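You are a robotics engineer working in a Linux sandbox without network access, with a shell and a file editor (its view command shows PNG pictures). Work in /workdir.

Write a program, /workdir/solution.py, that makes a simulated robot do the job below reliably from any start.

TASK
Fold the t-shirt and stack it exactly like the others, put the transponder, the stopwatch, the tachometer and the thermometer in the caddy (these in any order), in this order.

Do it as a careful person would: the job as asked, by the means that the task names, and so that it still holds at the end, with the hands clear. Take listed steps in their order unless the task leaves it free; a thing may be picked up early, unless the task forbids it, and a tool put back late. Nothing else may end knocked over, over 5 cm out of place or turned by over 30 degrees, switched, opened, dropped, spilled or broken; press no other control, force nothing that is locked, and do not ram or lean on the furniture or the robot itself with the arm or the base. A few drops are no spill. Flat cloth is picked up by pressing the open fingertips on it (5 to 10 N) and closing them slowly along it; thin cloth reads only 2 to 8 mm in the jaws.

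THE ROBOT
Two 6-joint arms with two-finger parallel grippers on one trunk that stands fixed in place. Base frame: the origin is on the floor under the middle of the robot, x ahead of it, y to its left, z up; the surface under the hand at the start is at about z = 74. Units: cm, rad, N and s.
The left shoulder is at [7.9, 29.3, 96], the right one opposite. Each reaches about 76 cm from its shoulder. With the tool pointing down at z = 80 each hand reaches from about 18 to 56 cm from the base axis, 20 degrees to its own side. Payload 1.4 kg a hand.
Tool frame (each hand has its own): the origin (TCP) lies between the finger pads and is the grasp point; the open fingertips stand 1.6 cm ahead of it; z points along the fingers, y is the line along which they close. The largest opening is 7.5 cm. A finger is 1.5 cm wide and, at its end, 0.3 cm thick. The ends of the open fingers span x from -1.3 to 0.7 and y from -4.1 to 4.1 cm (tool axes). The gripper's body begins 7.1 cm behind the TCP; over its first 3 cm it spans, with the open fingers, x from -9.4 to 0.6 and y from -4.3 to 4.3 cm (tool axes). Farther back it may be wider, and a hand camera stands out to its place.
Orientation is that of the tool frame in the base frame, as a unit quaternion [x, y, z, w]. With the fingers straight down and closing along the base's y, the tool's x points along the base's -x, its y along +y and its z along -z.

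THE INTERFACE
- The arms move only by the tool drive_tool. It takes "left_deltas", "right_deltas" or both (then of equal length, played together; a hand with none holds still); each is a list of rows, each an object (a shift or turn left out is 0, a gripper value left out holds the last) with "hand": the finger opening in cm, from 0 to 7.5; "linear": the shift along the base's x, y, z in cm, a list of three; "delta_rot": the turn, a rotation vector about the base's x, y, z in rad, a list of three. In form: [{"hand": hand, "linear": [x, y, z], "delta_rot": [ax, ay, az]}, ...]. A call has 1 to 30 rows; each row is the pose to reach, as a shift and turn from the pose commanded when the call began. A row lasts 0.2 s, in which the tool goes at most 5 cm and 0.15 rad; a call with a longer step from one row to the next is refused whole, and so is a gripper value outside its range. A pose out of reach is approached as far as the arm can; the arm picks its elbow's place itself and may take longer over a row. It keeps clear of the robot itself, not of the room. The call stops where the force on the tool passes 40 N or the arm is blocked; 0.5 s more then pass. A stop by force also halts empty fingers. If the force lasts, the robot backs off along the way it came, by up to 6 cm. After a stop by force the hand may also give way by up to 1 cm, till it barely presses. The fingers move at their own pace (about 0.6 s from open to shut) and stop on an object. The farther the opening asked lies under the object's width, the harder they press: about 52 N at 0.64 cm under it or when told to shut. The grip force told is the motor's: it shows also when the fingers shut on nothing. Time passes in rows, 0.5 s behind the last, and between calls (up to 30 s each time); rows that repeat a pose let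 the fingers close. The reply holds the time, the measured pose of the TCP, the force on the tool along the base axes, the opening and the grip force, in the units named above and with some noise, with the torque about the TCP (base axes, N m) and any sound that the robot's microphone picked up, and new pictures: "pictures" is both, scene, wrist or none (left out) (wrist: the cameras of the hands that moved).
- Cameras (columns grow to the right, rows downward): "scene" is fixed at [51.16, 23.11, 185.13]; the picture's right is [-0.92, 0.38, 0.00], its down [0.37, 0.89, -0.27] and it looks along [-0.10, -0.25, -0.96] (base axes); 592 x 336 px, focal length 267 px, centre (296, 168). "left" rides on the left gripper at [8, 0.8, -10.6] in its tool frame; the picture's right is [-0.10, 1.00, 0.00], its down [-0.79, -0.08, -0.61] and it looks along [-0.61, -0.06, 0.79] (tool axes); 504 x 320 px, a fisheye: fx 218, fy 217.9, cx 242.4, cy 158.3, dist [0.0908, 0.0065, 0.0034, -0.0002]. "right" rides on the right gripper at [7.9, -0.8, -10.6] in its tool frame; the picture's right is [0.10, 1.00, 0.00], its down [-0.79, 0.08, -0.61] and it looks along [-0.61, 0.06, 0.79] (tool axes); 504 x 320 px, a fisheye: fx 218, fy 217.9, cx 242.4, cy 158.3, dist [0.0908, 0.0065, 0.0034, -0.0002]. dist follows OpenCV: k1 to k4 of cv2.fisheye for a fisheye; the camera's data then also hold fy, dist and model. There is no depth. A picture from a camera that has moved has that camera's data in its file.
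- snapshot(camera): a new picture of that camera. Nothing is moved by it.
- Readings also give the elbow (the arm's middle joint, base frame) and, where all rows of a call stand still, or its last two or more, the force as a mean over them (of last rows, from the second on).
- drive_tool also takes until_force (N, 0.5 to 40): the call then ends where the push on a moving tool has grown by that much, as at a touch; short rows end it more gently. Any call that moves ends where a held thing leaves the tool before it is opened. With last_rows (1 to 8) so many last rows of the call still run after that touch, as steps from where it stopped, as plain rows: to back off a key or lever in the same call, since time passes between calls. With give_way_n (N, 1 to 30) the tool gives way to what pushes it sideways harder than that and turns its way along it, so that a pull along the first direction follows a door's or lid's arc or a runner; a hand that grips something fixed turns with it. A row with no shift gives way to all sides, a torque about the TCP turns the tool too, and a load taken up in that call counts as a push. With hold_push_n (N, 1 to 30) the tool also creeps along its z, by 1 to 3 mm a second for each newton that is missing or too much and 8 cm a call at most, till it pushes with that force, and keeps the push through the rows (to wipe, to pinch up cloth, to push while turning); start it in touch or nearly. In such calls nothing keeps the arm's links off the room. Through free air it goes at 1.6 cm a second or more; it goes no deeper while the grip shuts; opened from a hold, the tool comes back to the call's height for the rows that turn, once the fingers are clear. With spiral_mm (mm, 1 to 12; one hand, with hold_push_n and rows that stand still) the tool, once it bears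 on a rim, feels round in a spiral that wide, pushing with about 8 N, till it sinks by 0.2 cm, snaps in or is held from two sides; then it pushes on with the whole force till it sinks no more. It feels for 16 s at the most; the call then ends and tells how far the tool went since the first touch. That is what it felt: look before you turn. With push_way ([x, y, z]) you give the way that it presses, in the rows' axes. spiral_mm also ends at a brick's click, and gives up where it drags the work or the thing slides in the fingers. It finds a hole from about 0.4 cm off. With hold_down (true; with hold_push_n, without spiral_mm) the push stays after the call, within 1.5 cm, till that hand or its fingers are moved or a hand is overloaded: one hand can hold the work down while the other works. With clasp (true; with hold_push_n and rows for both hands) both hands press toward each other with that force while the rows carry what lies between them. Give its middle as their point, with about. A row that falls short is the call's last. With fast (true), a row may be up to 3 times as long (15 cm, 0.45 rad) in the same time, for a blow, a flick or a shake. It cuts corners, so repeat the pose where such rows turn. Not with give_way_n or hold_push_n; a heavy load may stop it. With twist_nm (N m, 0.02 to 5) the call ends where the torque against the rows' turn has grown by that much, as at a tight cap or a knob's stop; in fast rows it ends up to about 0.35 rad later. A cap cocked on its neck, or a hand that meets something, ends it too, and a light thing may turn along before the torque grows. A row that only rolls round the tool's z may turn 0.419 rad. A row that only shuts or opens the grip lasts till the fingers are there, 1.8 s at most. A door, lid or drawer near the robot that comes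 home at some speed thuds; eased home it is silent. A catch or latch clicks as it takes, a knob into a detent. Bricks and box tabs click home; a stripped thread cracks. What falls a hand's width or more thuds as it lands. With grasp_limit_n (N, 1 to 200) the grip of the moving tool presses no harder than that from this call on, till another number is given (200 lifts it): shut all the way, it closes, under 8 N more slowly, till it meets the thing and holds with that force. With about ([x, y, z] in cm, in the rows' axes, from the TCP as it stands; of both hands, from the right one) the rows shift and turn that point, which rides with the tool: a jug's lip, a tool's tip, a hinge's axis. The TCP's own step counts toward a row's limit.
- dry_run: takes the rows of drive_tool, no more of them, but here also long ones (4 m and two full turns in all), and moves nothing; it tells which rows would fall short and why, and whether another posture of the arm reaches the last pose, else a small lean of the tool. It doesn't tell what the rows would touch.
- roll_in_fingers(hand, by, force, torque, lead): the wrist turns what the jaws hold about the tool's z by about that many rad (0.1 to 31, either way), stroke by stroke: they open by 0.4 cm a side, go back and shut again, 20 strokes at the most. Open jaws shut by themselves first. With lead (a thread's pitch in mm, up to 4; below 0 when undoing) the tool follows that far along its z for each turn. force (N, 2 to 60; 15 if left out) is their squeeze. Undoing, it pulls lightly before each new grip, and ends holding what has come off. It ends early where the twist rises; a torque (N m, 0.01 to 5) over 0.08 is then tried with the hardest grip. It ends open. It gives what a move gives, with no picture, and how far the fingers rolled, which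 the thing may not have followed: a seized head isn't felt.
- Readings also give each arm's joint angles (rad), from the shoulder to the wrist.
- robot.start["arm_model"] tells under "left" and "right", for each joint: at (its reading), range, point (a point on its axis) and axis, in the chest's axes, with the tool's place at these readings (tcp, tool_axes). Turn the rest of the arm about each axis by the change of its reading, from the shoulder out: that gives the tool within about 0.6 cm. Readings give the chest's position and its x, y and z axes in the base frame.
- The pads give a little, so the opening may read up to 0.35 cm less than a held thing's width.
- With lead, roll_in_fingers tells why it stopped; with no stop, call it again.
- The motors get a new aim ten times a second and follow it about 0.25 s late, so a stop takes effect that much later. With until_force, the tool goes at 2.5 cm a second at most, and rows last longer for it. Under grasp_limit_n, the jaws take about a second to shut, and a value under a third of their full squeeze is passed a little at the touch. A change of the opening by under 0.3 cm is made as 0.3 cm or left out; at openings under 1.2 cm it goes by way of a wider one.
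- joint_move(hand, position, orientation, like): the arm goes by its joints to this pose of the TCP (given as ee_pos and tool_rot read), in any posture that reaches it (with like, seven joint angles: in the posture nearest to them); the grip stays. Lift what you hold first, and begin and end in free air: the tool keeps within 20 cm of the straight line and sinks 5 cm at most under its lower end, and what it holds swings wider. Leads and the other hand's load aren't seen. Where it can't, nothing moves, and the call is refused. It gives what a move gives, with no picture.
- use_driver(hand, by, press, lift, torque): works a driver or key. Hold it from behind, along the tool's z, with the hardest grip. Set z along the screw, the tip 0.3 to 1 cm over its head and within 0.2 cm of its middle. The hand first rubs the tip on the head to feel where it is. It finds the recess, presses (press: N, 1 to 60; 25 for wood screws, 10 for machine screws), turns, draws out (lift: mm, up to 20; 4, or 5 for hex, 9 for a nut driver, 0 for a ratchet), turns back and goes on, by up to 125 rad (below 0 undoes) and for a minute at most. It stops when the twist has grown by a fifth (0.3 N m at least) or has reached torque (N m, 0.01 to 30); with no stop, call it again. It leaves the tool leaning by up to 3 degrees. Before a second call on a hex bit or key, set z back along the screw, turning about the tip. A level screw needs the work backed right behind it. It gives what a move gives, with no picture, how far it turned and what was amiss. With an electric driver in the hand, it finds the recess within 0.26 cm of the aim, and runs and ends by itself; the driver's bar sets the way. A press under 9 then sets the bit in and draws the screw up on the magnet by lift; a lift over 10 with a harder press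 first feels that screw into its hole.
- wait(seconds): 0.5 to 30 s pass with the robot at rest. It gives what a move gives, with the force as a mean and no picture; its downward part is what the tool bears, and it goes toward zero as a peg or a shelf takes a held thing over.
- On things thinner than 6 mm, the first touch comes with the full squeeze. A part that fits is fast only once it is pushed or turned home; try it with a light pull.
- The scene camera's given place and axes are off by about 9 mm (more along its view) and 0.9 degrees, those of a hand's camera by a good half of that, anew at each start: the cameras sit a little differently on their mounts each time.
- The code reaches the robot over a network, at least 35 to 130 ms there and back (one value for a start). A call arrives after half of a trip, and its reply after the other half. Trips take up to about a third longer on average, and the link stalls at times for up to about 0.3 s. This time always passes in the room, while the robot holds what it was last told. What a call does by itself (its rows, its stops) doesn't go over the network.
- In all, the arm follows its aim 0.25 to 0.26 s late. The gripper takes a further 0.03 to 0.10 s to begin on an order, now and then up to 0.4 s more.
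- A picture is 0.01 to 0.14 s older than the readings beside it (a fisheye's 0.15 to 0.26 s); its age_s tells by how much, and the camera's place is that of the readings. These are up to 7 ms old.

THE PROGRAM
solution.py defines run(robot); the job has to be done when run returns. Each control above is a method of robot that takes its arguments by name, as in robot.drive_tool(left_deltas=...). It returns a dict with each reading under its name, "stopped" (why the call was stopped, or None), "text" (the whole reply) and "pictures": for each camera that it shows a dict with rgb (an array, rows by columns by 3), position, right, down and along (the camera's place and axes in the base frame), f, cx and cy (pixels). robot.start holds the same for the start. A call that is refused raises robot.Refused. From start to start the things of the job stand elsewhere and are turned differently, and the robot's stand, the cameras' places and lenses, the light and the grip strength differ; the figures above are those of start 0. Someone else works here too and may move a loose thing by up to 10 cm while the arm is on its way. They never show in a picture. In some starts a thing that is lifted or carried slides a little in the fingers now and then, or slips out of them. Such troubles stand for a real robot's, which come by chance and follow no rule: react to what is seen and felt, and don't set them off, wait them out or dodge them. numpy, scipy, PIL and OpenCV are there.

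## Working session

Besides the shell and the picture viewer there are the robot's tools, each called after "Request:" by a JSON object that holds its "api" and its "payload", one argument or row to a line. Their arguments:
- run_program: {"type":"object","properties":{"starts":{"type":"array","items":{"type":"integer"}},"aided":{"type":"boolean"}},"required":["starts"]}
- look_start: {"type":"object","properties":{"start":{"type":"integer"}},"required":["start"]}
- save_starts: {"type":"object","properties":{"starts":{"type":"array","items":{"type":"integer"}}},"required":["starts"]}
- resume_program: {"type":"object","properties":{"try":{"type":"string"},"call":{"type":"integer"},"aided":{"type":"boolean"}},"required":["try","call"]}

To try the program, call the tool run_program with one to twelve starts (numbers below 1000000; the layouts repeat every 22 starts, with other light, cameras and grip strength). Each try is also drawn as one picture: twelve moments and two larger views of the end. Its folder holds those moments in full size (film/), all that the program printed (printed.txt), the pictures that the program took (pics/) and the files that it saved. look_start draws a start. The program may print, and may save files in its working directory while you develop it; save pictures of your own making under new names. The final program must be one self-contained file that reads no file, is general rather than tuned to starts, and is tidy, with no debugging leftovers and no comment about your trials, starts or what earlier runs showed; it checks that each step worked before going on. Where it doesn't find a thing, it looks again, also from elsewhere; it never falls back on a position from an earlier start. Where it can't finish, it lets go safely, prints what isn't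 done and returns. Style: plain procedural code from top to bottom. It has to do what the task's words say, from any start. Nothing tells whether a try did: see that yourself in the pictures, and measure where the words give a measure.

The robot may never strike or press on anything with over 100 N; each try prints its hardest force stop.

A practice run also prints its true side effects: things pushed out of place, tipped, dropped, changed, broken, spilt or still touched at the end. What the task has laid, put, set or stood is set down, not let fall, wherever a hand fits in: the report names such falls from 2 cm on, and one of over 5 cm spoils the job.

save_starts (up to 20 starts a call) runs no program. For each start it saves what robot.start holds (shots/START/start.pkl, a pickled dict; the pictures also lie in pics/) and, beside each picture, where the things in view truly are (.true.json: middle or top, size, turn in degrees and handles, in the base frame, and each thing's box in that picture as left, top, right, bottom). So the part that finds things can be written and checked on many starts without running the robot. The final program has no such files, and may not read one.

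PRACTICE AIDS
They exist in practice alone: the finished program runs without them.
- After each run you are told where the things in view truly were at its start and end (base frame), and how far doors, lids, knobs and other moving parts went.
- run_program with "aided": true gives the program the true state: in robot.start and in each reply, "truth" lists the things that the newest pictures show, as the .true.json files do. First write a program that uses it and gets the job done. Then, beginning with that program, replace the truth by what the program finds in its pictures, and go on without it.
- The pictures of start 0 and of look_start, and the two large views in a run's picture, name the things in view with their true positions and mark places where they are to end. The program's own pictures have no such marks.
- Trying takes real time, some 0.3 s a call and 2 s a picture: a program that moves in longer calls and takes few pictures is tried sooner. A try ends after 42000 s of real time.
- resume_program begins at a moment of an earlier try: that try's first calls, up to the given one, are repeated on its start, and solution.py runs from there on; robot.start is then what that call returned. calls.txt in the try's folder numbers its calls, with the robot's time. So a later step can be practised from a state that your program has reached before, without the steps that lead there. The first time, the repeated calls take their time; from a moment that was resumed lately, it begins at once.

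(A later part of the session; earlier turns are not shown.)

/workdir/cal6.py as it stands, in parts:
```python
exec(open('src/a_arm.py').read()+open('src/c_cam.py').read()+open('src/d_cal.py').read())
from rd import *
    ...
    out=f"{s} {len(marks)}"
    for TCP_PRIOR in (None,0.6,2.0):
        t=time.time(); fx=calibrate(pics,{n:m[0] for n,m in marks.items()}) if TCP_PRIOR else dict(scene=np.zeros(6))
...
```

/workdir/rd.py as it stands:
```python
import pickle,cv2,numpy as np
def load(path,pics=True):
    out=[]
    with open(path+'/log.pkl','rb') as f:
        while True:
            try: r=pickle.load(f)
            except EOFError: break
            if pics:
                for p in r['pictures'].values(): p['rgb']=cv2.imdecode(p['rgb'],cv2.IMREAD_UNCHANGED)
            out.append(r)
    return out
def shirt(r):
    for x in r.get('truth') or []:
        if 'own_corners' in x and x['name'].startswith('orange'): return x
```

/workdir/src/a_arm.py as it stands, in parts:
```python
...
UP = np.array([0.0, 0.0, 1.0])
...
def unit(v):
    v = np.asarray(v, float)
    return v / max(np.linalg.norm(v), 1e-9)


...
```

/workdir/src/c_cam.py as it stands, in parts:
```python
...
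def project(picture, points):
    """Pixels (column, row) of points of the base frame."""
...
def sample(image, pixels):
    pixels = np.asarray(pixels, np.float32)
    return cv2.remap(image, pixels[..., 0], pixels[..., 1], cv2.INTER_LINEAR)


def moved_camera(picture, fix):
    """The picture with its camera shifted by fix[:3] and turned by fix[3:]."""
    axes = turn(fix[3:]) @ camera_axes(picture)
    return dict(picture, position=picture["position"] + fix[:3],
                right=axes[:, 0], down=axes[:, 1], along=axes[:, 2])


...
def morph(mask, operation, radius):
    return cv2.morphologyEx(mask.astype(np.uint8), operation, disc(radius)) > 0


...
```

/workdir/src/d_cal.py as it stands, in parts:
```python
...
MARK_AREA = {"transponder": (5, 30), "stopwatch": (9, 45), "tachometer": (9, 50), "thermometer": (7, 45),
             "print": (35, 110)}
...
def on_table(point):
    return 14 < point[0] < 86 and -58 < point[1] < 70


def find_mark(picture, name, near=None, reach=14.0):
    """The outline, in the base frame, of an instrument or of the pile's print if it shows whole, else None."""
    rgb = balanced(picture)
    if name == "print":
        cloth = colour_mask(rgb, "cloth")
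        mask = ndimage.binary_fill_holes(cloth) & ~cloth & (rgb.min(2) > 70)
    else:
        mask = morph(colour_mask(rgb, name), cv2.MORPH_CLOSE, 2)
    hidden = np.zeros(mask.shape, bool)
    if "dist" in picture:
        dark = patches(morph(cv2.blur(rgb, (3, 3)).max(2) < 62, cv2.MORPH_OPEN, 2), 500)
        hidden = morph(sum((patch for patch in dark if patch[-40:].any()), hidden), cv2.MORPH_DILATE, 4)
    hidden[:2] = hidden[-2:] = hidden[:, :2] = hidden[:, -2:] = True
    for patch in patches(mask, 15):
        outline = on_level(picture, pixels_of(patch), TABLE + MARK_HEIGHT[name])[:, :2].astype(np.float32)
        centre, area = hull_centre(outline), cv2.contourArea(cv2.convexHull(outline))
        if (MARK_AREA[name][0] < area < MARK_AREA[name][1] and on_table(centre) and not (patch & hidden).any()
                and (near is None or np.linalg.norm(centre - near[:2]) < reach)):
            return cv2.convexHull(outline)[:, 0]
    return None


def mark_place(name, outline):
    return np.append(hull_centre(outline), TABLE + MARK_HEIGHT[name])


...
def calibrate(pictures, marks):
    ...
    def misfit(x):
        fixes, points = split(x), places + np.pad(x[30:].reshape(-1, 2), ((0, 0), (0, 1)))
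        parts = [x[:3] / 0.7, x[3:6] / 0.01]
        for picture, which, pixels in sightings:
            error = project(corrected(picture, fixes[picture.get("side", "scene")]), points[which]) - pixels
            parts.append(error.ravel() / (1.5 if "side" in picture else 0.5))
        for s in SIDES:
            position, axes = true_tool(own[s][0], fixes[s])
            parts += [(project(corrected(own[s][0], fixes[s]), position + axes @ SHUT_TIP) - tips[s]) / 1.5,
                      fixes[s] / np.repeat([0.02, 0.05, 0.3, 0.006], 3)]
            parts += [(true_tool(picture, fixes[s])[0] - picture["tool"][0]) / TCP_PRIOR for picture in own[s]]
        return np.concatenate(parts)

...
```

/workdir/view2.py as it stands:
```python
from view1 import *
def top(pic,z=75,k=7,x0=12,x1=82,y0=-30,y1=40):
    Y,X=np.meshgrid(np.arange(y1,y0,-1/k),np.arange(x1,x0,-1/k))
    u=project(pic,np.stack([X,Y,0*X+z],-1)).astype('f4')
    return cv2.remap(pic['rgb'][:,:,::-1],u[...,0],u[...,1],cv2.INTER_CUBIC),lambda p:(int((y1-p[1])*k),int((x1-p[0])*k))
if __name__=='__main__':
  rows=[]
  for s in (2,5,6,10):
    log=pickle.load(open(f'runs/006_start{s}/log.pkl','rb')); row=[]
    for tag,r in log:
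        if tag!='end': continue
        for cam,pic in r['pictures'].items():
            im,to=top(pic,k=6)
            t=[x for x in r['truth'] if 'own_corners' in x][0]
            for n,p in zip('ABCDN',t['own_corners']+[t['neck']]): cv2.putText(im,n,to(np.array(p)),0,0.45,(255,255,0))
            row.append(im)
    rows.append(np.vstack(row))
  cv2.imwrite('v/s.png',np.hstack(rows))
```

View /workdir/v/s.png

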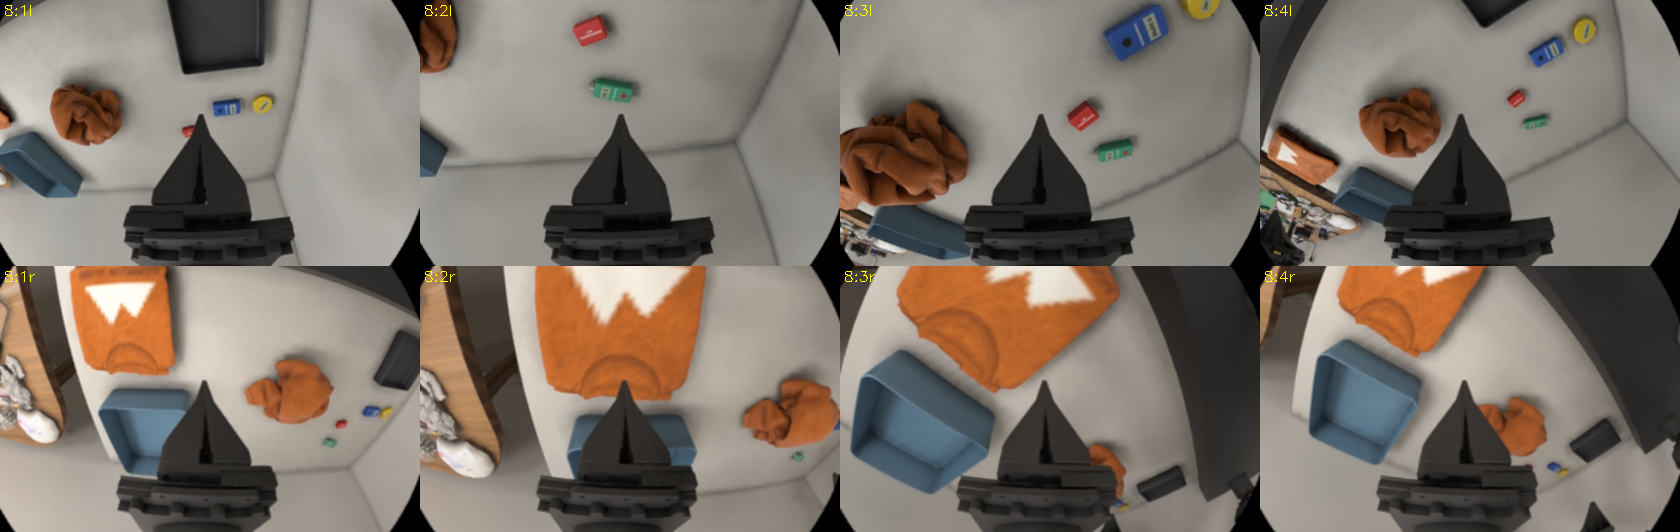

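```bash
cd /workdir; python3 - <<'E'
s=open('src/d_cal.py').read()
s=s.replace("""        if (MARK_AREA[name][0] < area < MARK_AREA[name][1] and on_table(centre) and not (patch & hidden).any()
""","""        around = rgb[morph(patch, cv2.MORPH_DILATE, 5) & ~morph(patch, cv2.MORPH_DILATE, 3)]
        alone = name == "print" or np.mean(np.ptp(around, axis=1) < 10 + 0.2 * around.max(1)) > 0.7
        if (MARK_AREA[name][0] < area < MARK_AREA[name][1] and on_table(centre) and alone and not hidden[patch].any()
""").replace("TCP_PRIOR","0.4")
open('src/d_cal.py','w').write(s)
E
sed -i 's/(None,0.6,2.0)/(0.4,)/' cal6.py; python3 cal6.py
python3 - <<'E'
from view2 import *
from rd import *
ims=[]
for s,i,j in ((11,30,'scene'),(1,23,'scene')):
    log=load(f'runs/008_start{s}'); t=shirt(log[i]); pic=log[i]['pictures'][j]
    exec(open('src/d_cal.py').read())
    T={x['name']:x for x in log[0]['truth'][::-1]}; P=T['folded club t-shirt']
    tr={n:np.array(T[n]['centre']) for n in ('transponder','stopwatch')}; tr['print']=np.array(P['centre'])+[-5.2,0,0.9]
    px={n:project(pic,mark_place(n,find_mark(pic if n!='print' else log[0]['pictures']['scene'],n))) for n in tr if find_mark(pic if n!='print' else log[0]['pictures']['scene'],n) is not None}
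    x=optimize.least_squares(lambda x:np.r_[np.concatenate([project(moved_camera(pic,x),tr[n])-px[n] for n in px])/0.5,x[:3]/0.7,x[3:]/0.01],np.zeros(6)).x
    pic=moved_camera(pic,x)
    A,B,C,D,N=np.array(t['own_corners']+[t['neck']])*[1,1,0]; M=(A+B)/2; v=unit(N-M); u=np.cross(v,UP); k=13
    U,V=np.meshgrid(np.arange(-29,29,1/k),np.arange(50,-4,-1/k))
    im=sample(pic['rgb'][:,:,::-1].copy(),project(pic,M+U[...,None]*u+V[...,None]*v+74.5*UP))
    to=lambda a,b:(int((a+29)*k),int((50-b)*k))
    for a in range(-25,29,5):
        for b in range(0,50,5): cv2.circle(im,to(a,b),1,(255,255,255),-1)
    for p in (A,B,C,D,N): cv2.circle(im,to((p-M)@u,(p-M)@v),4,(255,255,0))
    H=np.array([(15.8,0),(15.8,28.3),(19.2,25.3),(24.8,31.9),(15.6,41.3),(5.8,46),(3,45)]); H=np.vstack([H,H[::-1]*[-1,1]])
    cv2.polylines(im,[np.array([to(*h) for h in H])],True,(0,255,0)); ims.append(im)
cv2.imwrite('v/s.png',np.hstack(ims))
E
```

```text
7 5 | [-0.2  0.1] [-0.1 -0.2] [0.4 0.3] 3.3
8 5 | [-0.8  0.1] [-0.9 -0.1] [0.6 0.8] 3.6
9 5 | [-0.1 -0.4] [-0.1 -0.4] [-0.2  0.4] 3.3
11 5 | [-0.1  0.1] [0.3 0.2] [-0.1 -0.4] 3.1
12 4 | [0.  0.2] [0.1 0.1] 3.0
14 4 | [-0.2 -0.1] [-0.1  0.1] 2.8
15 3 | [0.  0.1] 2.1
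16 5 | [ 0.1 -0.2] [ 0.1 -0.4] [0.3 0. ] 3.2
17 5 | [0.5 0.5] [0.8 0.8] [-0.4 -0. ] 4.0
18 5 | [ 0.  -0.2] [ 0.2 -0.4] [0.  0.5] 3.3
19 4 | [0.3 0.5] [0.2 0.6] 2.4
20 5 | [0.6 0.2] [ 0.7 -0.1] [0.7 0.7] 3.4
```

View /workdir/v/s.png

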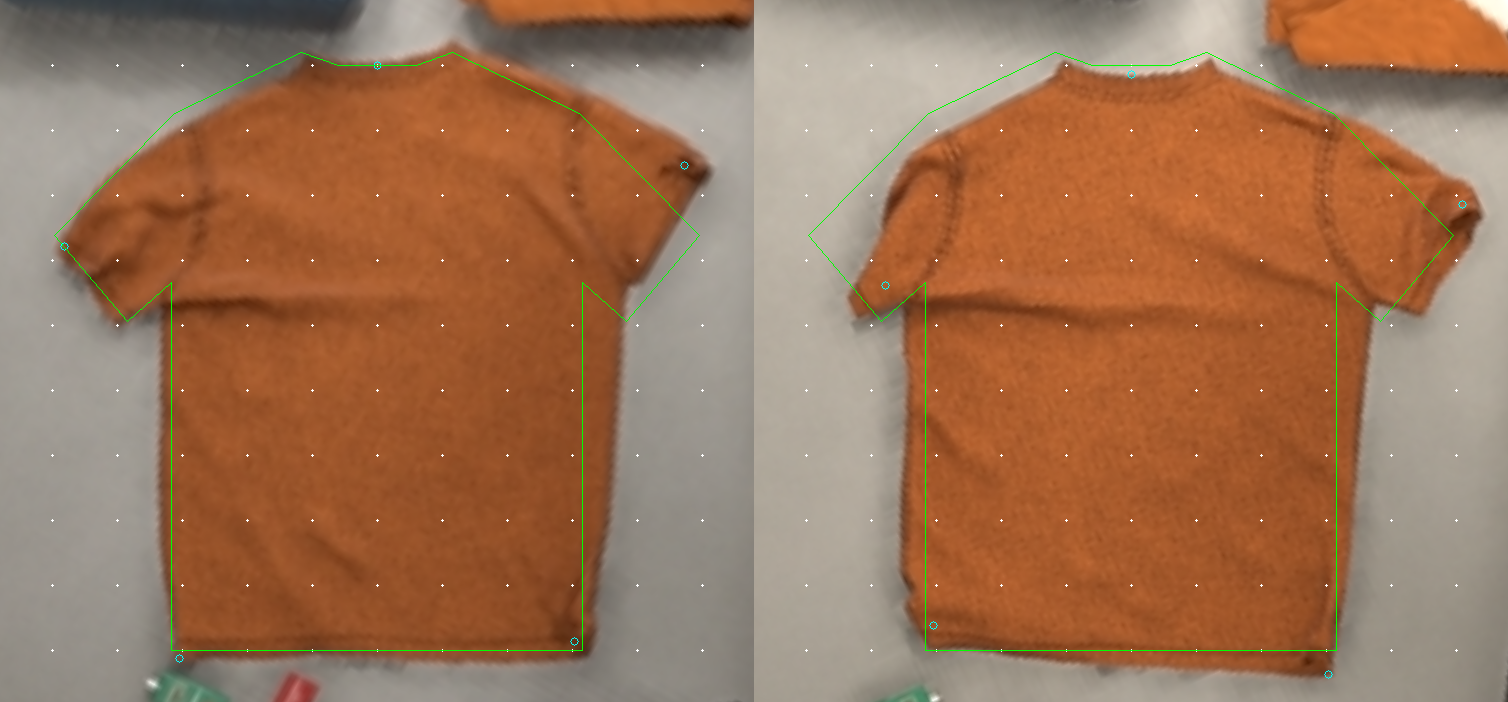

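```bash
cd /workdir; ls; ls runs; wc -l src/*.py; cat src/a_arm.py src/b_move.py
```

```text
cal1.py
cal2.py
cal3.py
cal4.py
cal5.py
cal6.py
fake.py
mont.py
ortho.py
pics
rd.py
runs
sheet.py
shots
solution.py
src
start0
t4.py
t5.py
v
view1.py
view2.py
view3.py
view4.py
view5.py
003_start0
004_start0
005_start1
005_start2
005_start3
005_start4
005_start5
005_start6
006_start1
006_start10
006_start13
006_start2
006_start5
006_start6
007_start11
007_start12
007_start14
007_start15
007_start16
007_start17
007_start18
007_start19
007_start20
007_start7
007_start8
007_start9
008_start0
008_start1
008_start10
008_start11
008_start2
008_start3
008_start4
008_start5
008_start6
008_start7
008_start8
008_start9
  139 src/a_arm.py
   76 src/b_move.py
   76 src/b_move0.py
  105 src/c_cam.py
   95 src/d_cal.py
   35 src/dbg.py
   24 src/e1.py
   11 src/e2.py
   53 src/e3.py
   85 src/e4.py
  134 src/e5.py
   90 src/e_pinch.py
   91 src/f_air.py
 1014 total
import itertools

import numpy as np
import cv2
from scipy import ndimage, optimize
from scipy.spatial.transform import Rotation

TABLE = 74.0
SIDES = ("left", "right")
SIGN = {"left": 1.0, "right": -1.0}
OTHER = {"left": "right", "right": "left"}
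UP = np.array([0.0, 0.0, 1.0])

# ---------------------------------------------------------------- arm geometry

ARM_BASE = {"left": np.array([6.0, 30.0, 96.0]), "right": np.array([6.0, -30.0, 96.0])}
UPPER_ARM, FOREARM, FOREARM_BEND, WRIST_LINK = 26.4, 25.23, 0.2402, 7.4
TOOL_OFFSET = np.array([4.39, 0.0, 16.64])
JOINT_LOW = np.array([-2.5, -1.53, 0.42, -1.535, -1.53, -2.059])
JOINT_HIGH = np.array([2.5, 2.05, 3.05, 1.535, 1.53, 2.059])
ROLL_LIMIT = 1.96


def unit(v):
    v = np.asarray(v, float)
    return v / max(np.linalg.norm(v), 1e-9)


def turn(vector):
    return cv2.Rodrigues(np.asarray(vector, float))[0]


def arm_chain(side, q):
    """Shoulder, elbow, wrist, wrist centre and TCP, and the tool's axes, for six joint angles."""
    out = np.array([np.cos(q[0]), np.sin(q[0]), 0.0])
    across = np.cross(UP, out)
    shoulder = ARM_BASE[side] + 2.0 * out
    elbow = shoulder + UPPER_ARM * (np.sin(q[1]) * out + np.cos(q[1]) * UP)
    bend = q[1] + q[2] - FOREARM_BEND
    wrist = elbow + FOREARM * (np.sin(bend) * out + np.cos(bend) * UP)
    pitch = q[1] + q[2] + q[3]
    link = np.sin(pitch) * out + np.cos(pitch) * UP
    centre = wrist + WRIST_LINK * link
    z = np.cos(q[4]) * link + np.sin(q[4]) * across
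    x = np.cross(across, link)
    x = np.cos(q[5]) * x + np.sin(q[5]) * np.cross(z, x)
    axes = np.column_stack([x, np.cross(z, x), z])
    return np.array([shoulder, elbow, wrist, centre, centre + axes @ TOOL_OFFSET]), axes


def joints_for(side, position, axes):
    """Joint angles for a tool pose and their margin to the limits (below 0: out of reach)."""
    centre = position - axes @ TOOL_OFFSET - ARM_BASE[side]
    yaw = np.arctan2(centre[1], centre[0])
    out = np.array([np.cos(yaw), np.sin(yaw), 0.0])
    across = np.array([-out[1], out[0], 0.0])
    z = axes[:, 2]
    pitch = np.arctan2(z @ out, z[2]) % (2 * np.pi)
    r = centre @ out - 2.0 - WRIST_LINK * np.sin(pitch)
    h = centre[2] - WRIST_LINK * np.cos(pitch)
    cosine = (r * r + h * h - UPPER_ARM ** 2 - FOREARM ** 2) / (2 * UPPER_ARM * FOREARM)
    bend = np.arccos(np.clip(cosine, -1, 1))
    lean = np.arctan2(r, h) - np.arctan2(FOREARM * np.sin(bend), UPPER_ARM + FOREARM * np.cos(bend))
    x = np.cos(pitch) * out - np.sin(pitch) * UP
    roll = np.arctan2(-axes[:, 1] @ x, axes[:, 0] @ x)
    q = np.array([yaw, lean, bend + FOREARM_BEND, pitch - lean - bend - FOREARM_BEND,
                  np.arcsin(np.clip(z @ across, -1, 1)), roll])
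    return q, min((q - JOINT_LOW).min(), (JOINT_HIGH - q).min()) - max(cosine - 1, 0)


def tool_axes(yaw=0.0, tilt=0.0, heading=None):
    """Fingers down, turned by yaw about the vertical, then leaned by tilt toward heading."""
    heading = yaw if heading is None else heading
    lean = turn(tilt * np.array([np.sin(heading), -np.cos(heading), 0.0]))
    return lean @ turn(yaw * UP) @ np.diag([-1.0, 1.0, -1.0])


def bearing(side, point):
    return np.arctan2(point[1] - ARM_BASE[side][1], point[0] - ARM_BASE[side][0])


def wrapped(angle):
    return (angle + np.pi) % (2 * np.pi) - np.pi


def level(angle):
    return np.array([np.cos(angle), np.sin(angle), 0.0])


def angle_of(vector):
    return np.arctan2(vector[1], vector[0])


def leaned(side, position, axes, lean):
    """The tool's axes leaned away from the shoulder and rolled into the wrist's range, and their margin."""
    axes = turn(lean * level(bearing(side, position) - np.pi / 2)) @ axes
    q, margin = joints_for(side, position, axes)
    for _ in range(3):
        if abs(q[5]) > ROLL_LIMIT + 0.02:
            axes = axes @ turn((np.sign(q[5]) * ROLL_LIMIT - q[5]) * UP)
            q, margin = joints_for(side, position, axes)
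    return axes, margin


def within_reach(side, position, axes, margin=0.04):
    """The pose, with the fingers leaned only as far as the arm's reach demands."""
    position = np.asarray(position, float)
    for lean in sorted(0.12 * np.arange(-6, 19), key=abs):
        if leaned(side, position, axes, lean)[1] >= margin:
            for step in np.sign(lean) * np.array([0.06, 0.03, 0.015]) if lean else ():
                if leaned(side, position, axes, lean - step)[1] >= margin:
                    lean -= step
            return position, leaned(side, position, axes, lean)[0]
    return position, axes


def pose_at(side, position, yaw=None, tilt=0.0):
    heading = bearing(side, position)
    return within_reach(side, position, tool_axes(heading if yaw is None else yaw, tilt, heading))


# Balls that cover a hand: x, y, z in tool axes and radius.
HAND_BALLS = np.array([[-0.3, 0, -0.6, 2.0], [-2.5, 0, -4, 3.6], [-4.4, 0, -8.5, 5.6], [-4.4, 0, -13, 4.2],
                       [3, 0, -13, 1.8], [8, 0, -11.5, 2.2]])


def arm_balls(side, pose):
    """Centres and radii of balls that cover the arm and its hand in this pose."""
    chain = arm_chain(side, joints_for(side, *pose)[0])[0]
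    links = np.vstack([np.linspace(chain[0], chain[1], 7), np.linspace(chain[1], chain[2], 7), chain[3]])
    return (np.vstack([links, pose[0] + HAND_BALLS[:, :3] @ pose[1].T]),
            np.concatenate([np.full(len(links), 5.0), HAND_BALLS[:, 3]]))


def arm_gap(poses):
    """The least distance between the two arms."""
    (a, ra), (b, rb) = (arm_balls(side, poses[side]) for side in SIDES)
    return (np.linalg.norm(a[:, None] - b, axis=2) - ra[:, None] - rb).min()


# ---------------------------------------------------------------- moving


def measured(rig, side):
    reply = rig["reply"]
    return np.array(reply[side + "_ee_pos"], float), Rotation.from_quat(reply[side + "_tool_rot"]).as_matrix()


def opening(rig, side):
    return rig["reply"][side + "_finger_gap"]


def turn_between(a, b):
    return Rotation.from_matrix(b @ a.T).as_rotvec()


def leg(start, goals, step):
    """Rows that take the hands together along straight lines, at most step cm a row."""
    ends = {s: (joints_for(s, *start[s])[0], joints_for(s, *goals[s])[0]) for s in goals}
    tracks, count = {s: [start[s], goals[s]] for s in goals}, 1
    for _ in range(4):
        worst = max(max(np.linalg.norm(b[0] - a[0]) / step, np.linalg.norm(turn_between(a[1], b[1])) / 0.145)
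                    for track in tracks.values() for a, b in zip(track, track[1:]))
        if worst <= 1 or count > 40:
            break
        count = min(int(np.ceil(count * worst)), 2 * count + 30)
        for s, (a, b) in ends.items():
            between = [within_reach(s, start[s][0] + t * (goals[s][0] - start[s][0]),
                                    arm_chain(s, a + t * (b - a))[1], 0.02) for t in np.arange(1, count) / count]
            tracks[s] = [start[s]] + between + [goals[s]]
    rows = []
    for i in range(count):
        spins = {s: turn_between(track[i][1], track[i + 1][1]) for s, track in tracks.items()}
        parts = int(max(np.linalg.norm(spin) for spin in spins.values()) / 0.148) + 1
        rows += [{s: (track[i][0] + t * (track[i + 1][0] - track[i][0]), turn(t * spins[s]) @ track[i][1])
                  for s, track in tracks.items()} for t in np.arange(1, parts + 1) / parts]
    return rows


def stage(poses=None, hands=None, step=4.8, hold=0):
    """One part of a motion: poses to go to, finger openings, cm a row, and rows of rest behind it."""
    return poses or {}, hands or {}, step, hold


def drive(rig, *stages, **options):
    """Plays the stages one after the other. False if the robot stopped or fell short."""
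    now = {s: rig["aim"][s] for s in SIDES if any(s in part[0] or s in part[1] for part in stages)}
    rows = []
    for poses, hands, step, hold in stages:
        for row in (leg(now, poses, step) if poses else [{}]) + [{}] * hold:
            now = {**now, **row}
            rows.append((now, hands))
    pictures = options.pop("pictures", "none")
    for first in range(0, len(rows), 30):
        batch, deltas = rows[first:first + 30], {}
        for s in now:
            position, axes = rig["aim"][s]
            deltas[s + "_deltas"] = [dict({"hand": float(hands[s])} if s in hands else {},
                                          linear=(poses[s][0] - position).tolist(),
                                          delta_rot=turn_between(axes, poses[s][1]).tolist())
                                     for poses, hands in batch]
        reply = rig["robot"].drive_tool(pictures=pictures if first + 30 >= len(rows) else "none",
                                        **deltas, **options)
        rig["reply"] = reply
        if reply["stopped"] or "out of reach" in reply["text"]:
            rig["aim"].update({s: measured(rig, s) for s in now})
            return False
        rig["aim"].update(batch[-1][0])
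    return True


def shifted(rig, sides, shift):
    """The commanded poses of these hands, shifted."""
    return {s: within_reach(s, rig["aim"][s][0] + shift, rig["aim"][s][1]) for s in sides}
```

```bash
cd /workdir; cat src/c_cam.py src/d_cal.py src/e_pinch.py
```

```text
# ---------------------------------------------------------------- cameras


def camera_axes(picture):
    return np.column_stack([picture["right"], picture["down"], picture["along"]])


def fisheye_radius(picture, angle):
    k, s = picture["dist"], angle * angle
    return angle * (1 + s * (k[0] + s * (k[1] + s * (k[2] + s * k[3]))))


def project(picture, points):
    """Pixels (column, row) of points of the base frame."""
    p = (np.asarray(points, float) - picture["position"]) @ camera_axes(picture)
    if "dist" in picture:
        r = np.maximum(np.hypot(p[..., 0], p[..., 1]), 1e-9)
        scale = fisheye_radius(picture, np.arctan2(r, p[..., 2])) / r
    else:
        scale = 1 / np.maximum(p[..., 2], 1e-6)
    focal = np.array([picture["f"], picture.get("fy", picture["f"])])
    return p[..., :2] * scale[..., None] * focal + [picture["cx"], picture["cy"]]


def rays(picture, pixels):
    """Unit directions in the base frame of pixels (column, row)."""
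    focal = np.array([picture["f"], picture.get("fy", picture["f"])])
    p = (np.asarray(pixels, float) - [picture["cx"], picture["cy"]]) / focal
    r = np.maximum(np.linalg.norm(p, axis=-1, keepdims=True), 1e-9)
    if "dist" in picture:
        angles = np.linspace(0, 1.7, 400)
        angle = np.interp(r, fisheye_radius(picture, angles), angles)
    else:
        angle = np.arctan(r)
    return np.concatenate([p / r * np.sin(angle), np.cos(angle)], -1) @ camera_axes(picture).T


def on_level(picture, pixels, z):
    """Where the rays of these pixels meet the level z."""
    d = rays(picture, pixels)
    return picture["position"] + d * ((z - picture["position"][2]) / np.minimum(d[..., 2:], -1e-3))


def sample(image, pixels):
    pixels = np.asarray(pixels, np.float32)
    return cv2.remap(image, pixels[..., 0], pixels[..., 1], cv2.INTER_LINEAR)


def moved_camera(picture, fix):
    """The picture with its camera shifted by fix[:3] and turned by fix[3:]."""
    axes = turn(fix[3:]) @ camera_axes(picture)
    return dict(picture, position=picture["position"] + fix[:3],
                right=axes[:, 0], down=axes[:, 1], along=axes[:, 2])


# ---------------------------------------------------------------- colours

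# name: hue, hue tolerance (OpenCV units), least saturation
COLOURS = {"transponder": (177, 6, 110), "stopwatch": (25, 6, 110), "tachometer": (111, 9, 120),
           "thermometer": (74, 20, 60), "cloth": (10.5, 6.5, 125), "basket": (103, 10, 60)}
INSTRUMENTS = ("transponder", "stopwatch", "tachometer", "thermometer")


def balanced(picture):
    """The picture's colours scaled so that its large grey surfaces are a neutral 160."""
    rgb = picture["rgb"].astype(np.float32)
    some = rgb[::4, ::4].reshape(-1, 3)
    grey = some[some.min(1) > 0.6 * some.max(1)]
    grey = grey[grey.sum(1) >= np.median(grey.sum(1))]
    return rgb * np.float32(160 / np.maximum(np.median(grey, 0), 1))


def colour_mask(rgb, name):
    hue, tolerance, saturation = COLOURS[name]
    hsv = cv2.cvtColor(rgb, cv2.COLOR_RGB2HSV)
    return ((np.abs((hsv[..., 0] / 2 - hue + 90) % 180 - 90) <= tolerance)
            & (hsv[..., 1] * 255 > saturation) & (hsv[..., 1] * hsv[..., 2] > 20))


def disc(radius):
    size = 2 * int(round(radius)) + 1
    return cv2.getStructuringElement(cv2.MORPH_ELLIPSE, (size, size))


def morph(mask, operation, radius):
    return cv2.morphologyEx(mask.astype(np.uint8), operation, disc(radius)) > 0


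def patches(mask, least=1):
    """The connected parts of a mask, largest first."""
    count, labels, stats, _ = cv2.connectedComponentsWithStats(mask.astype(np.uint8))
    order = sorted(range(1, count), key=lambda i: -stats[i, cv2.CC_STAT_AREA])
    return [labels == i for i in order[:12] if stats[i, cv2.CC_STAT_AREA] >= least]


def pixels_of(mask):
    return np.argwhere(mask)[:, ::-1].astype(np.float32)


def hull_centre(points):
    moments = cv2.moments(cv2.convexHull(np.asarray(points, np.float32)))
    if moments["m00"] < 1e-6:
        return np.mean(points, 0)
    return np.array([moments["m10"], moments["m01"]]) / moments["m00"]

# ---------------------------------------------------------------- finding things and calibrating the cameras

MARK_HEIGHT = {"transponder": 0.9, "stopwatch": 0.9, "tachometer": 1.0, "thermometer": 0.9, "print": 4.0}
MARK_AREA = {"transponder": (5, 30), "stopwatch": (9, 45), "tachometer": (9, 50), "thermometer": (7, 45),
             "print": (35, 110)}
SHUT_TIP = np.array([0.6, 0.0, 1.6])


def on_table(point):
    return 14 < point[0] < 86 and -58 < point[1] < 70


def find_mark(picture, name, near=None, reach=14.0):
    """The outline, in the base frame, of an instrument or of the pile's print if it shows whole, else None."""
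    rgb = balanced(picture)
    if name == "print":
        cloth = colour_mask(rgb, "cloth")
        mask = ndimage.binary_fill_holes(cloth) & ~cloth & (rgb.min(2) > 70)
    else:
        mask = morph(colour_mask(rgb, name), cv2.MORPH_CLOSE, 2)
    hidden = np.zeros(mask.shape, bool)
    if "dist" in picture:
        dark = patches(morph(cv2.blur(rgb, (3, 3)).max(2) < 62, cv2.MORPH_OPEN, 2), 500)
        hidden = morph(sum((patch for patch in dark if patch[-40:].any()), hidden), cv2.MORPH_DILATE, 4)
    hidden[:2] = hidden[-2:] = hidden[:, :2] = hidden[:, -2:] = True
    for patch in patches(mask, 15):
        outline = on_level(picture, pixels_of(patch), TABLE + MARK_HEIGHT[name])[:, :2].astype(np.float32)
        centre, area = hull_centre(outline), cv2.contourArea(cv2.convexHull(outline))
        around = rgb[morph(patch, cv2.MORPH_DILATE, 5) & ~morph(patch, cv2.MORPH_DILATE, 3)]
        alone = name == "print" or np.mean(np.ptp(around, axis=1) < 10 + 0.2 * around.max(1)) > 0.7
        if (MARK_AREA[name][0] < area < MARK_AREA[name][1] and on_table(centre) and alone and not hidden[patch].any()
                and (near is None or np.linalg.norm(centre - near[:2]) < reach)):
            return cv2.convexHull(outline)[:, 0]
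    return None


def mark_place(name, outline):
    return np.append(hull_centre(outline), TABLE + MARK_HEIGHT[name])


def shut_tip_pixel(picture):
    """Where the shut fingers end in their own camera's picture."""
    window = cv2.GaussianBlur(balanced(picture).max(2), (0, 0), 1)[105:185, 215:270]
    fingers = patches(window < 0.5 * np.median(window[-8:, 15:40]) + 55)
    pixels = pixels_of(fingers[0]) if fingers else np.array([[27.0, 27.0]])
    return pixels[pixels[:, 1] < pixels[:, 1].min() + 2].mean(0) + [215, 105]


def true_tool(picture, fix):
    chain, axes = arm_chain(picture["side"], picture["joints"] + fix[:6])
    return chain[-1], axes


def corrected(picture, fix):
    """The picture with its camera where the calibration puts it."""
    if "side" not in picture:
        return moved_camera(picture, fix)
    (read, read_axes), (position, axes) = picture["tool"], true_tool(picture, fix)
    camera = axes @ turn(fix[9:12]) @ read_axes.T @ camera_axes(picture)
    return dict(picture, position=position + axes @ ((picture["position"] - read) @ read_axes + fix[6:9]),
                right=camera[:, 0], down=camera[:, 1], along=camera[:, 2])


def calibrate(pictures, marks):
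    """Errors of the scene camera's place and of each arm's joints and camera that make all pictures agree."""
    names, sightings = list(marks), []
    for picture in pictures:
        seen = {name: find_mark(picture, name, marks[name]) for name in names}
        seen = {names.index(name): mark_place(name, outline) for name, outline in seen.items() if outline is not None}
        if seen:
            sightings.append((picture, list(seen), project(picture, list(seen.values()))))
    own = {s: [picture for picture in pictures if picture.get("side") == s] for s in SIDES}
    tips = {s: np.median([shut_tip_pixel(picture) for picture in own[s]], 0) for s in SIDES}
    places = np.array([marks[name] for name in names])

    def split(x):
        return {"scene": x[:6], "left": x[6:18], "right": x[18:30]}

    def misfit(x):
        fixes, points = split(x), places + np.pad(x[30:].reshape(-1, 2), ((0, 0), (0, 1)))
        parts = [x[:3] / 0.7, x[3:6] / 0.01]
        for picture, which, pixels in sightings:
            error = project(corrected(picture, fixes[picture.get("side", "scene")]), points[which]) - pixels
            parts.append(error.ravel() / (1.5 if "side" in picture else 0.5))
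        for s in SIDES:
            position, axes = true_tool(own[s][0], fixes[s])
            parts += [(project(corrected(own[s][0], fixes[s]), position + axes @ SHUT_TIP) - tips[s]) / 1.5,
                      fixes[s] / np.repeat([0.02, 0.05, 0.3, 0.006], 3)]
            parts += [(true_tool(picture, fixes[s])[0] - picture["tool"][0]) / 0.4 for picture in own[s]]
        return np.concatenate(parts)

    return split(optimize.least_squares(misfit, np.zeros(30 + 2 * len(names)), loss="soft_l1", x_scale="jac",
                                        max_nfev=25).x)


# ---------------------------------------------------------------- pinching, laying and folding cloth

FINGERTIP = np.array([0.2, 0.0, 1.6])
ARM_CLEARANCE = 4.5
ROBOT_PLATE = (np.array([-9.0, -43.0, 80.5]), np.array([17.5, 43.0, 89.0]))


def room_gap(rig, side, pose):
    """The least distance of the arm, without its fingertips, from the table and the fixed things."""
    centres, radii = arm_balls(side, pose)
    gaps = [np.linalg.norm(centres - np.clip(centres, low, high), axis=1) - radii for low, high in rig["obstacles"]]
    return min(np.min(gaps), (centres[:, 2] - radii - TABLE)[-3:].min() + 0.3)


def tip_pose(point, axes):
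    """The pose that puts the fingertips on this point."""
    return np.asarray(point, float) - axes @ FINGERTIP, axes


def pinch_choices(rig, side, point, inward, twist):
    """Ways to put both fingertips on a point, closing along inward: cost, yaw and tilt, best first."""
    choices = []
    for flip in (np.pi / 2, -np.pi / 2):
        for slack in (0, 0.25, -0.25, 0.5, -0.5, 0.8, -0.8, 1.1, -1.1, 1.4, -1.4):
            yaw, found = wrapped(inward + flip + slack), 0
            roll = wrapped(yaw - bearing(side, point))
            for tilt in (0, 0.15, -0.15, 0.3, -0.3, 0.45, -0.45, 0.6, 0.7, 0.8) if abs(roll) < 2.2 else ():
                position, axes = tip_pose(point, tool_axes(yaw, tilt))
                if (found < 3 and min(joints_for(side, position + h * UP, axes)[1] for h in (-2, 2)) > 0.045
                        and room_gap(rig, side, (position, axes)) > 0):
                    found += 1
                    strain = max(abs(roll + twist) - 1.6, 0)
                    choices.append((abs(tilt) + 1.5 * abs(slack) + 0.2 * abs(roll) + 2 * strain, yaw, tilt))
    return sorted(choices)


def plan_pinch(rig, spots):
    """Yaw and tilt for each hand's spot (point, inward, twist) and their cost, or None if out of reach."""
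    sides = list(spots)
    plans = sorted(itertools.product(*(pinch_choices(rig, s, *spots[s])[:16] for s in sides)),
                   key=lambda plan: sum(choice[0] for choice in plan))
    for plan in plans:
        poses = {s: tip_pose(spots[s][0], tool_axes(*choice[1:])) for s, choice in zip(sides, plan)}
        if arm_gap({**rig["aim"], **poses}) > ARM_CLEARANCE:
            return {s: choice[1:] for s, choice in zip(sides, plan)}, sum(choice[0] for choice in plan)
    return None, np.inf


def pinch(rig, spots, plan, gap=4.5, press=1.5):
    """Presses one fingertip on each spot and draws the other toward it from outside. Tells who holds cloth."""
    def at(height, width):
        poses = {}
        for s, (point, inward, _) in spots.items():
            axes = tool_axes(*plan[s])
            outward = -axes[:, 1] * np.sign(axes[:, 1] @ level(inward))
            poses[s] = within_reach(s, *tip_pose(point + outward * width / 2 + height * UP, axes))
        return poses
    if not drive(rig, stage(at(8, gap), {s: gap for s in spots}), stage(at(1, gap), step=3.6),
                 stage(at(-press, gap), step=1.3, hold=1),
                 *[stage(at(-press, width), {s: width for s in spots}) for width in np.linspace(gap, 0, 5)[1:]],
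                 stage(hands={s: 0 for s in spots})):
        return []
    return [s for s in spots if opening(rig, s) > CLOTH_IN_JAWS]


def held_pose(side, point, yaw, travel, lead):
    """Fingertips at the point, with the hand leaning ahead of them by lead along the direction of travel."""
    axes = tool_axes(yaw, lead, travel + np.pi)
    for _ in range(2):
        position, axes = within_reach(side, *tip_pose(point, axes))
    return position, axes


def kept_apart(poses):
    """Both hands' poses, leaned about their fingertips till the arms clear each other."""
    for _ in range(8):
        if len(poses) < 2 or arm_gap(poses) > ARM_CLEARANCE:
            break
        poses = {s: within_reach(s, *tip_pose(position + axes @ FINGERTIP, leaned(s, position, axes, 0.1)[0]))
                 for s, (position, axes) in poses.items()}
    return poses


def let_go(rig, sides, travel):
    """Opens the fingers and draws them up and onward, off the cloth."""
    drive(rig, stage(hands={s: 3.5 for s in sides}),
          stage(shifted(rig, sides, 2 * level(travel) + 3.5 * UP), {s: 5 for s in sides}),
          stage(shifted(rig, sides, 2 * level(travel) + 12 * UP)))
```

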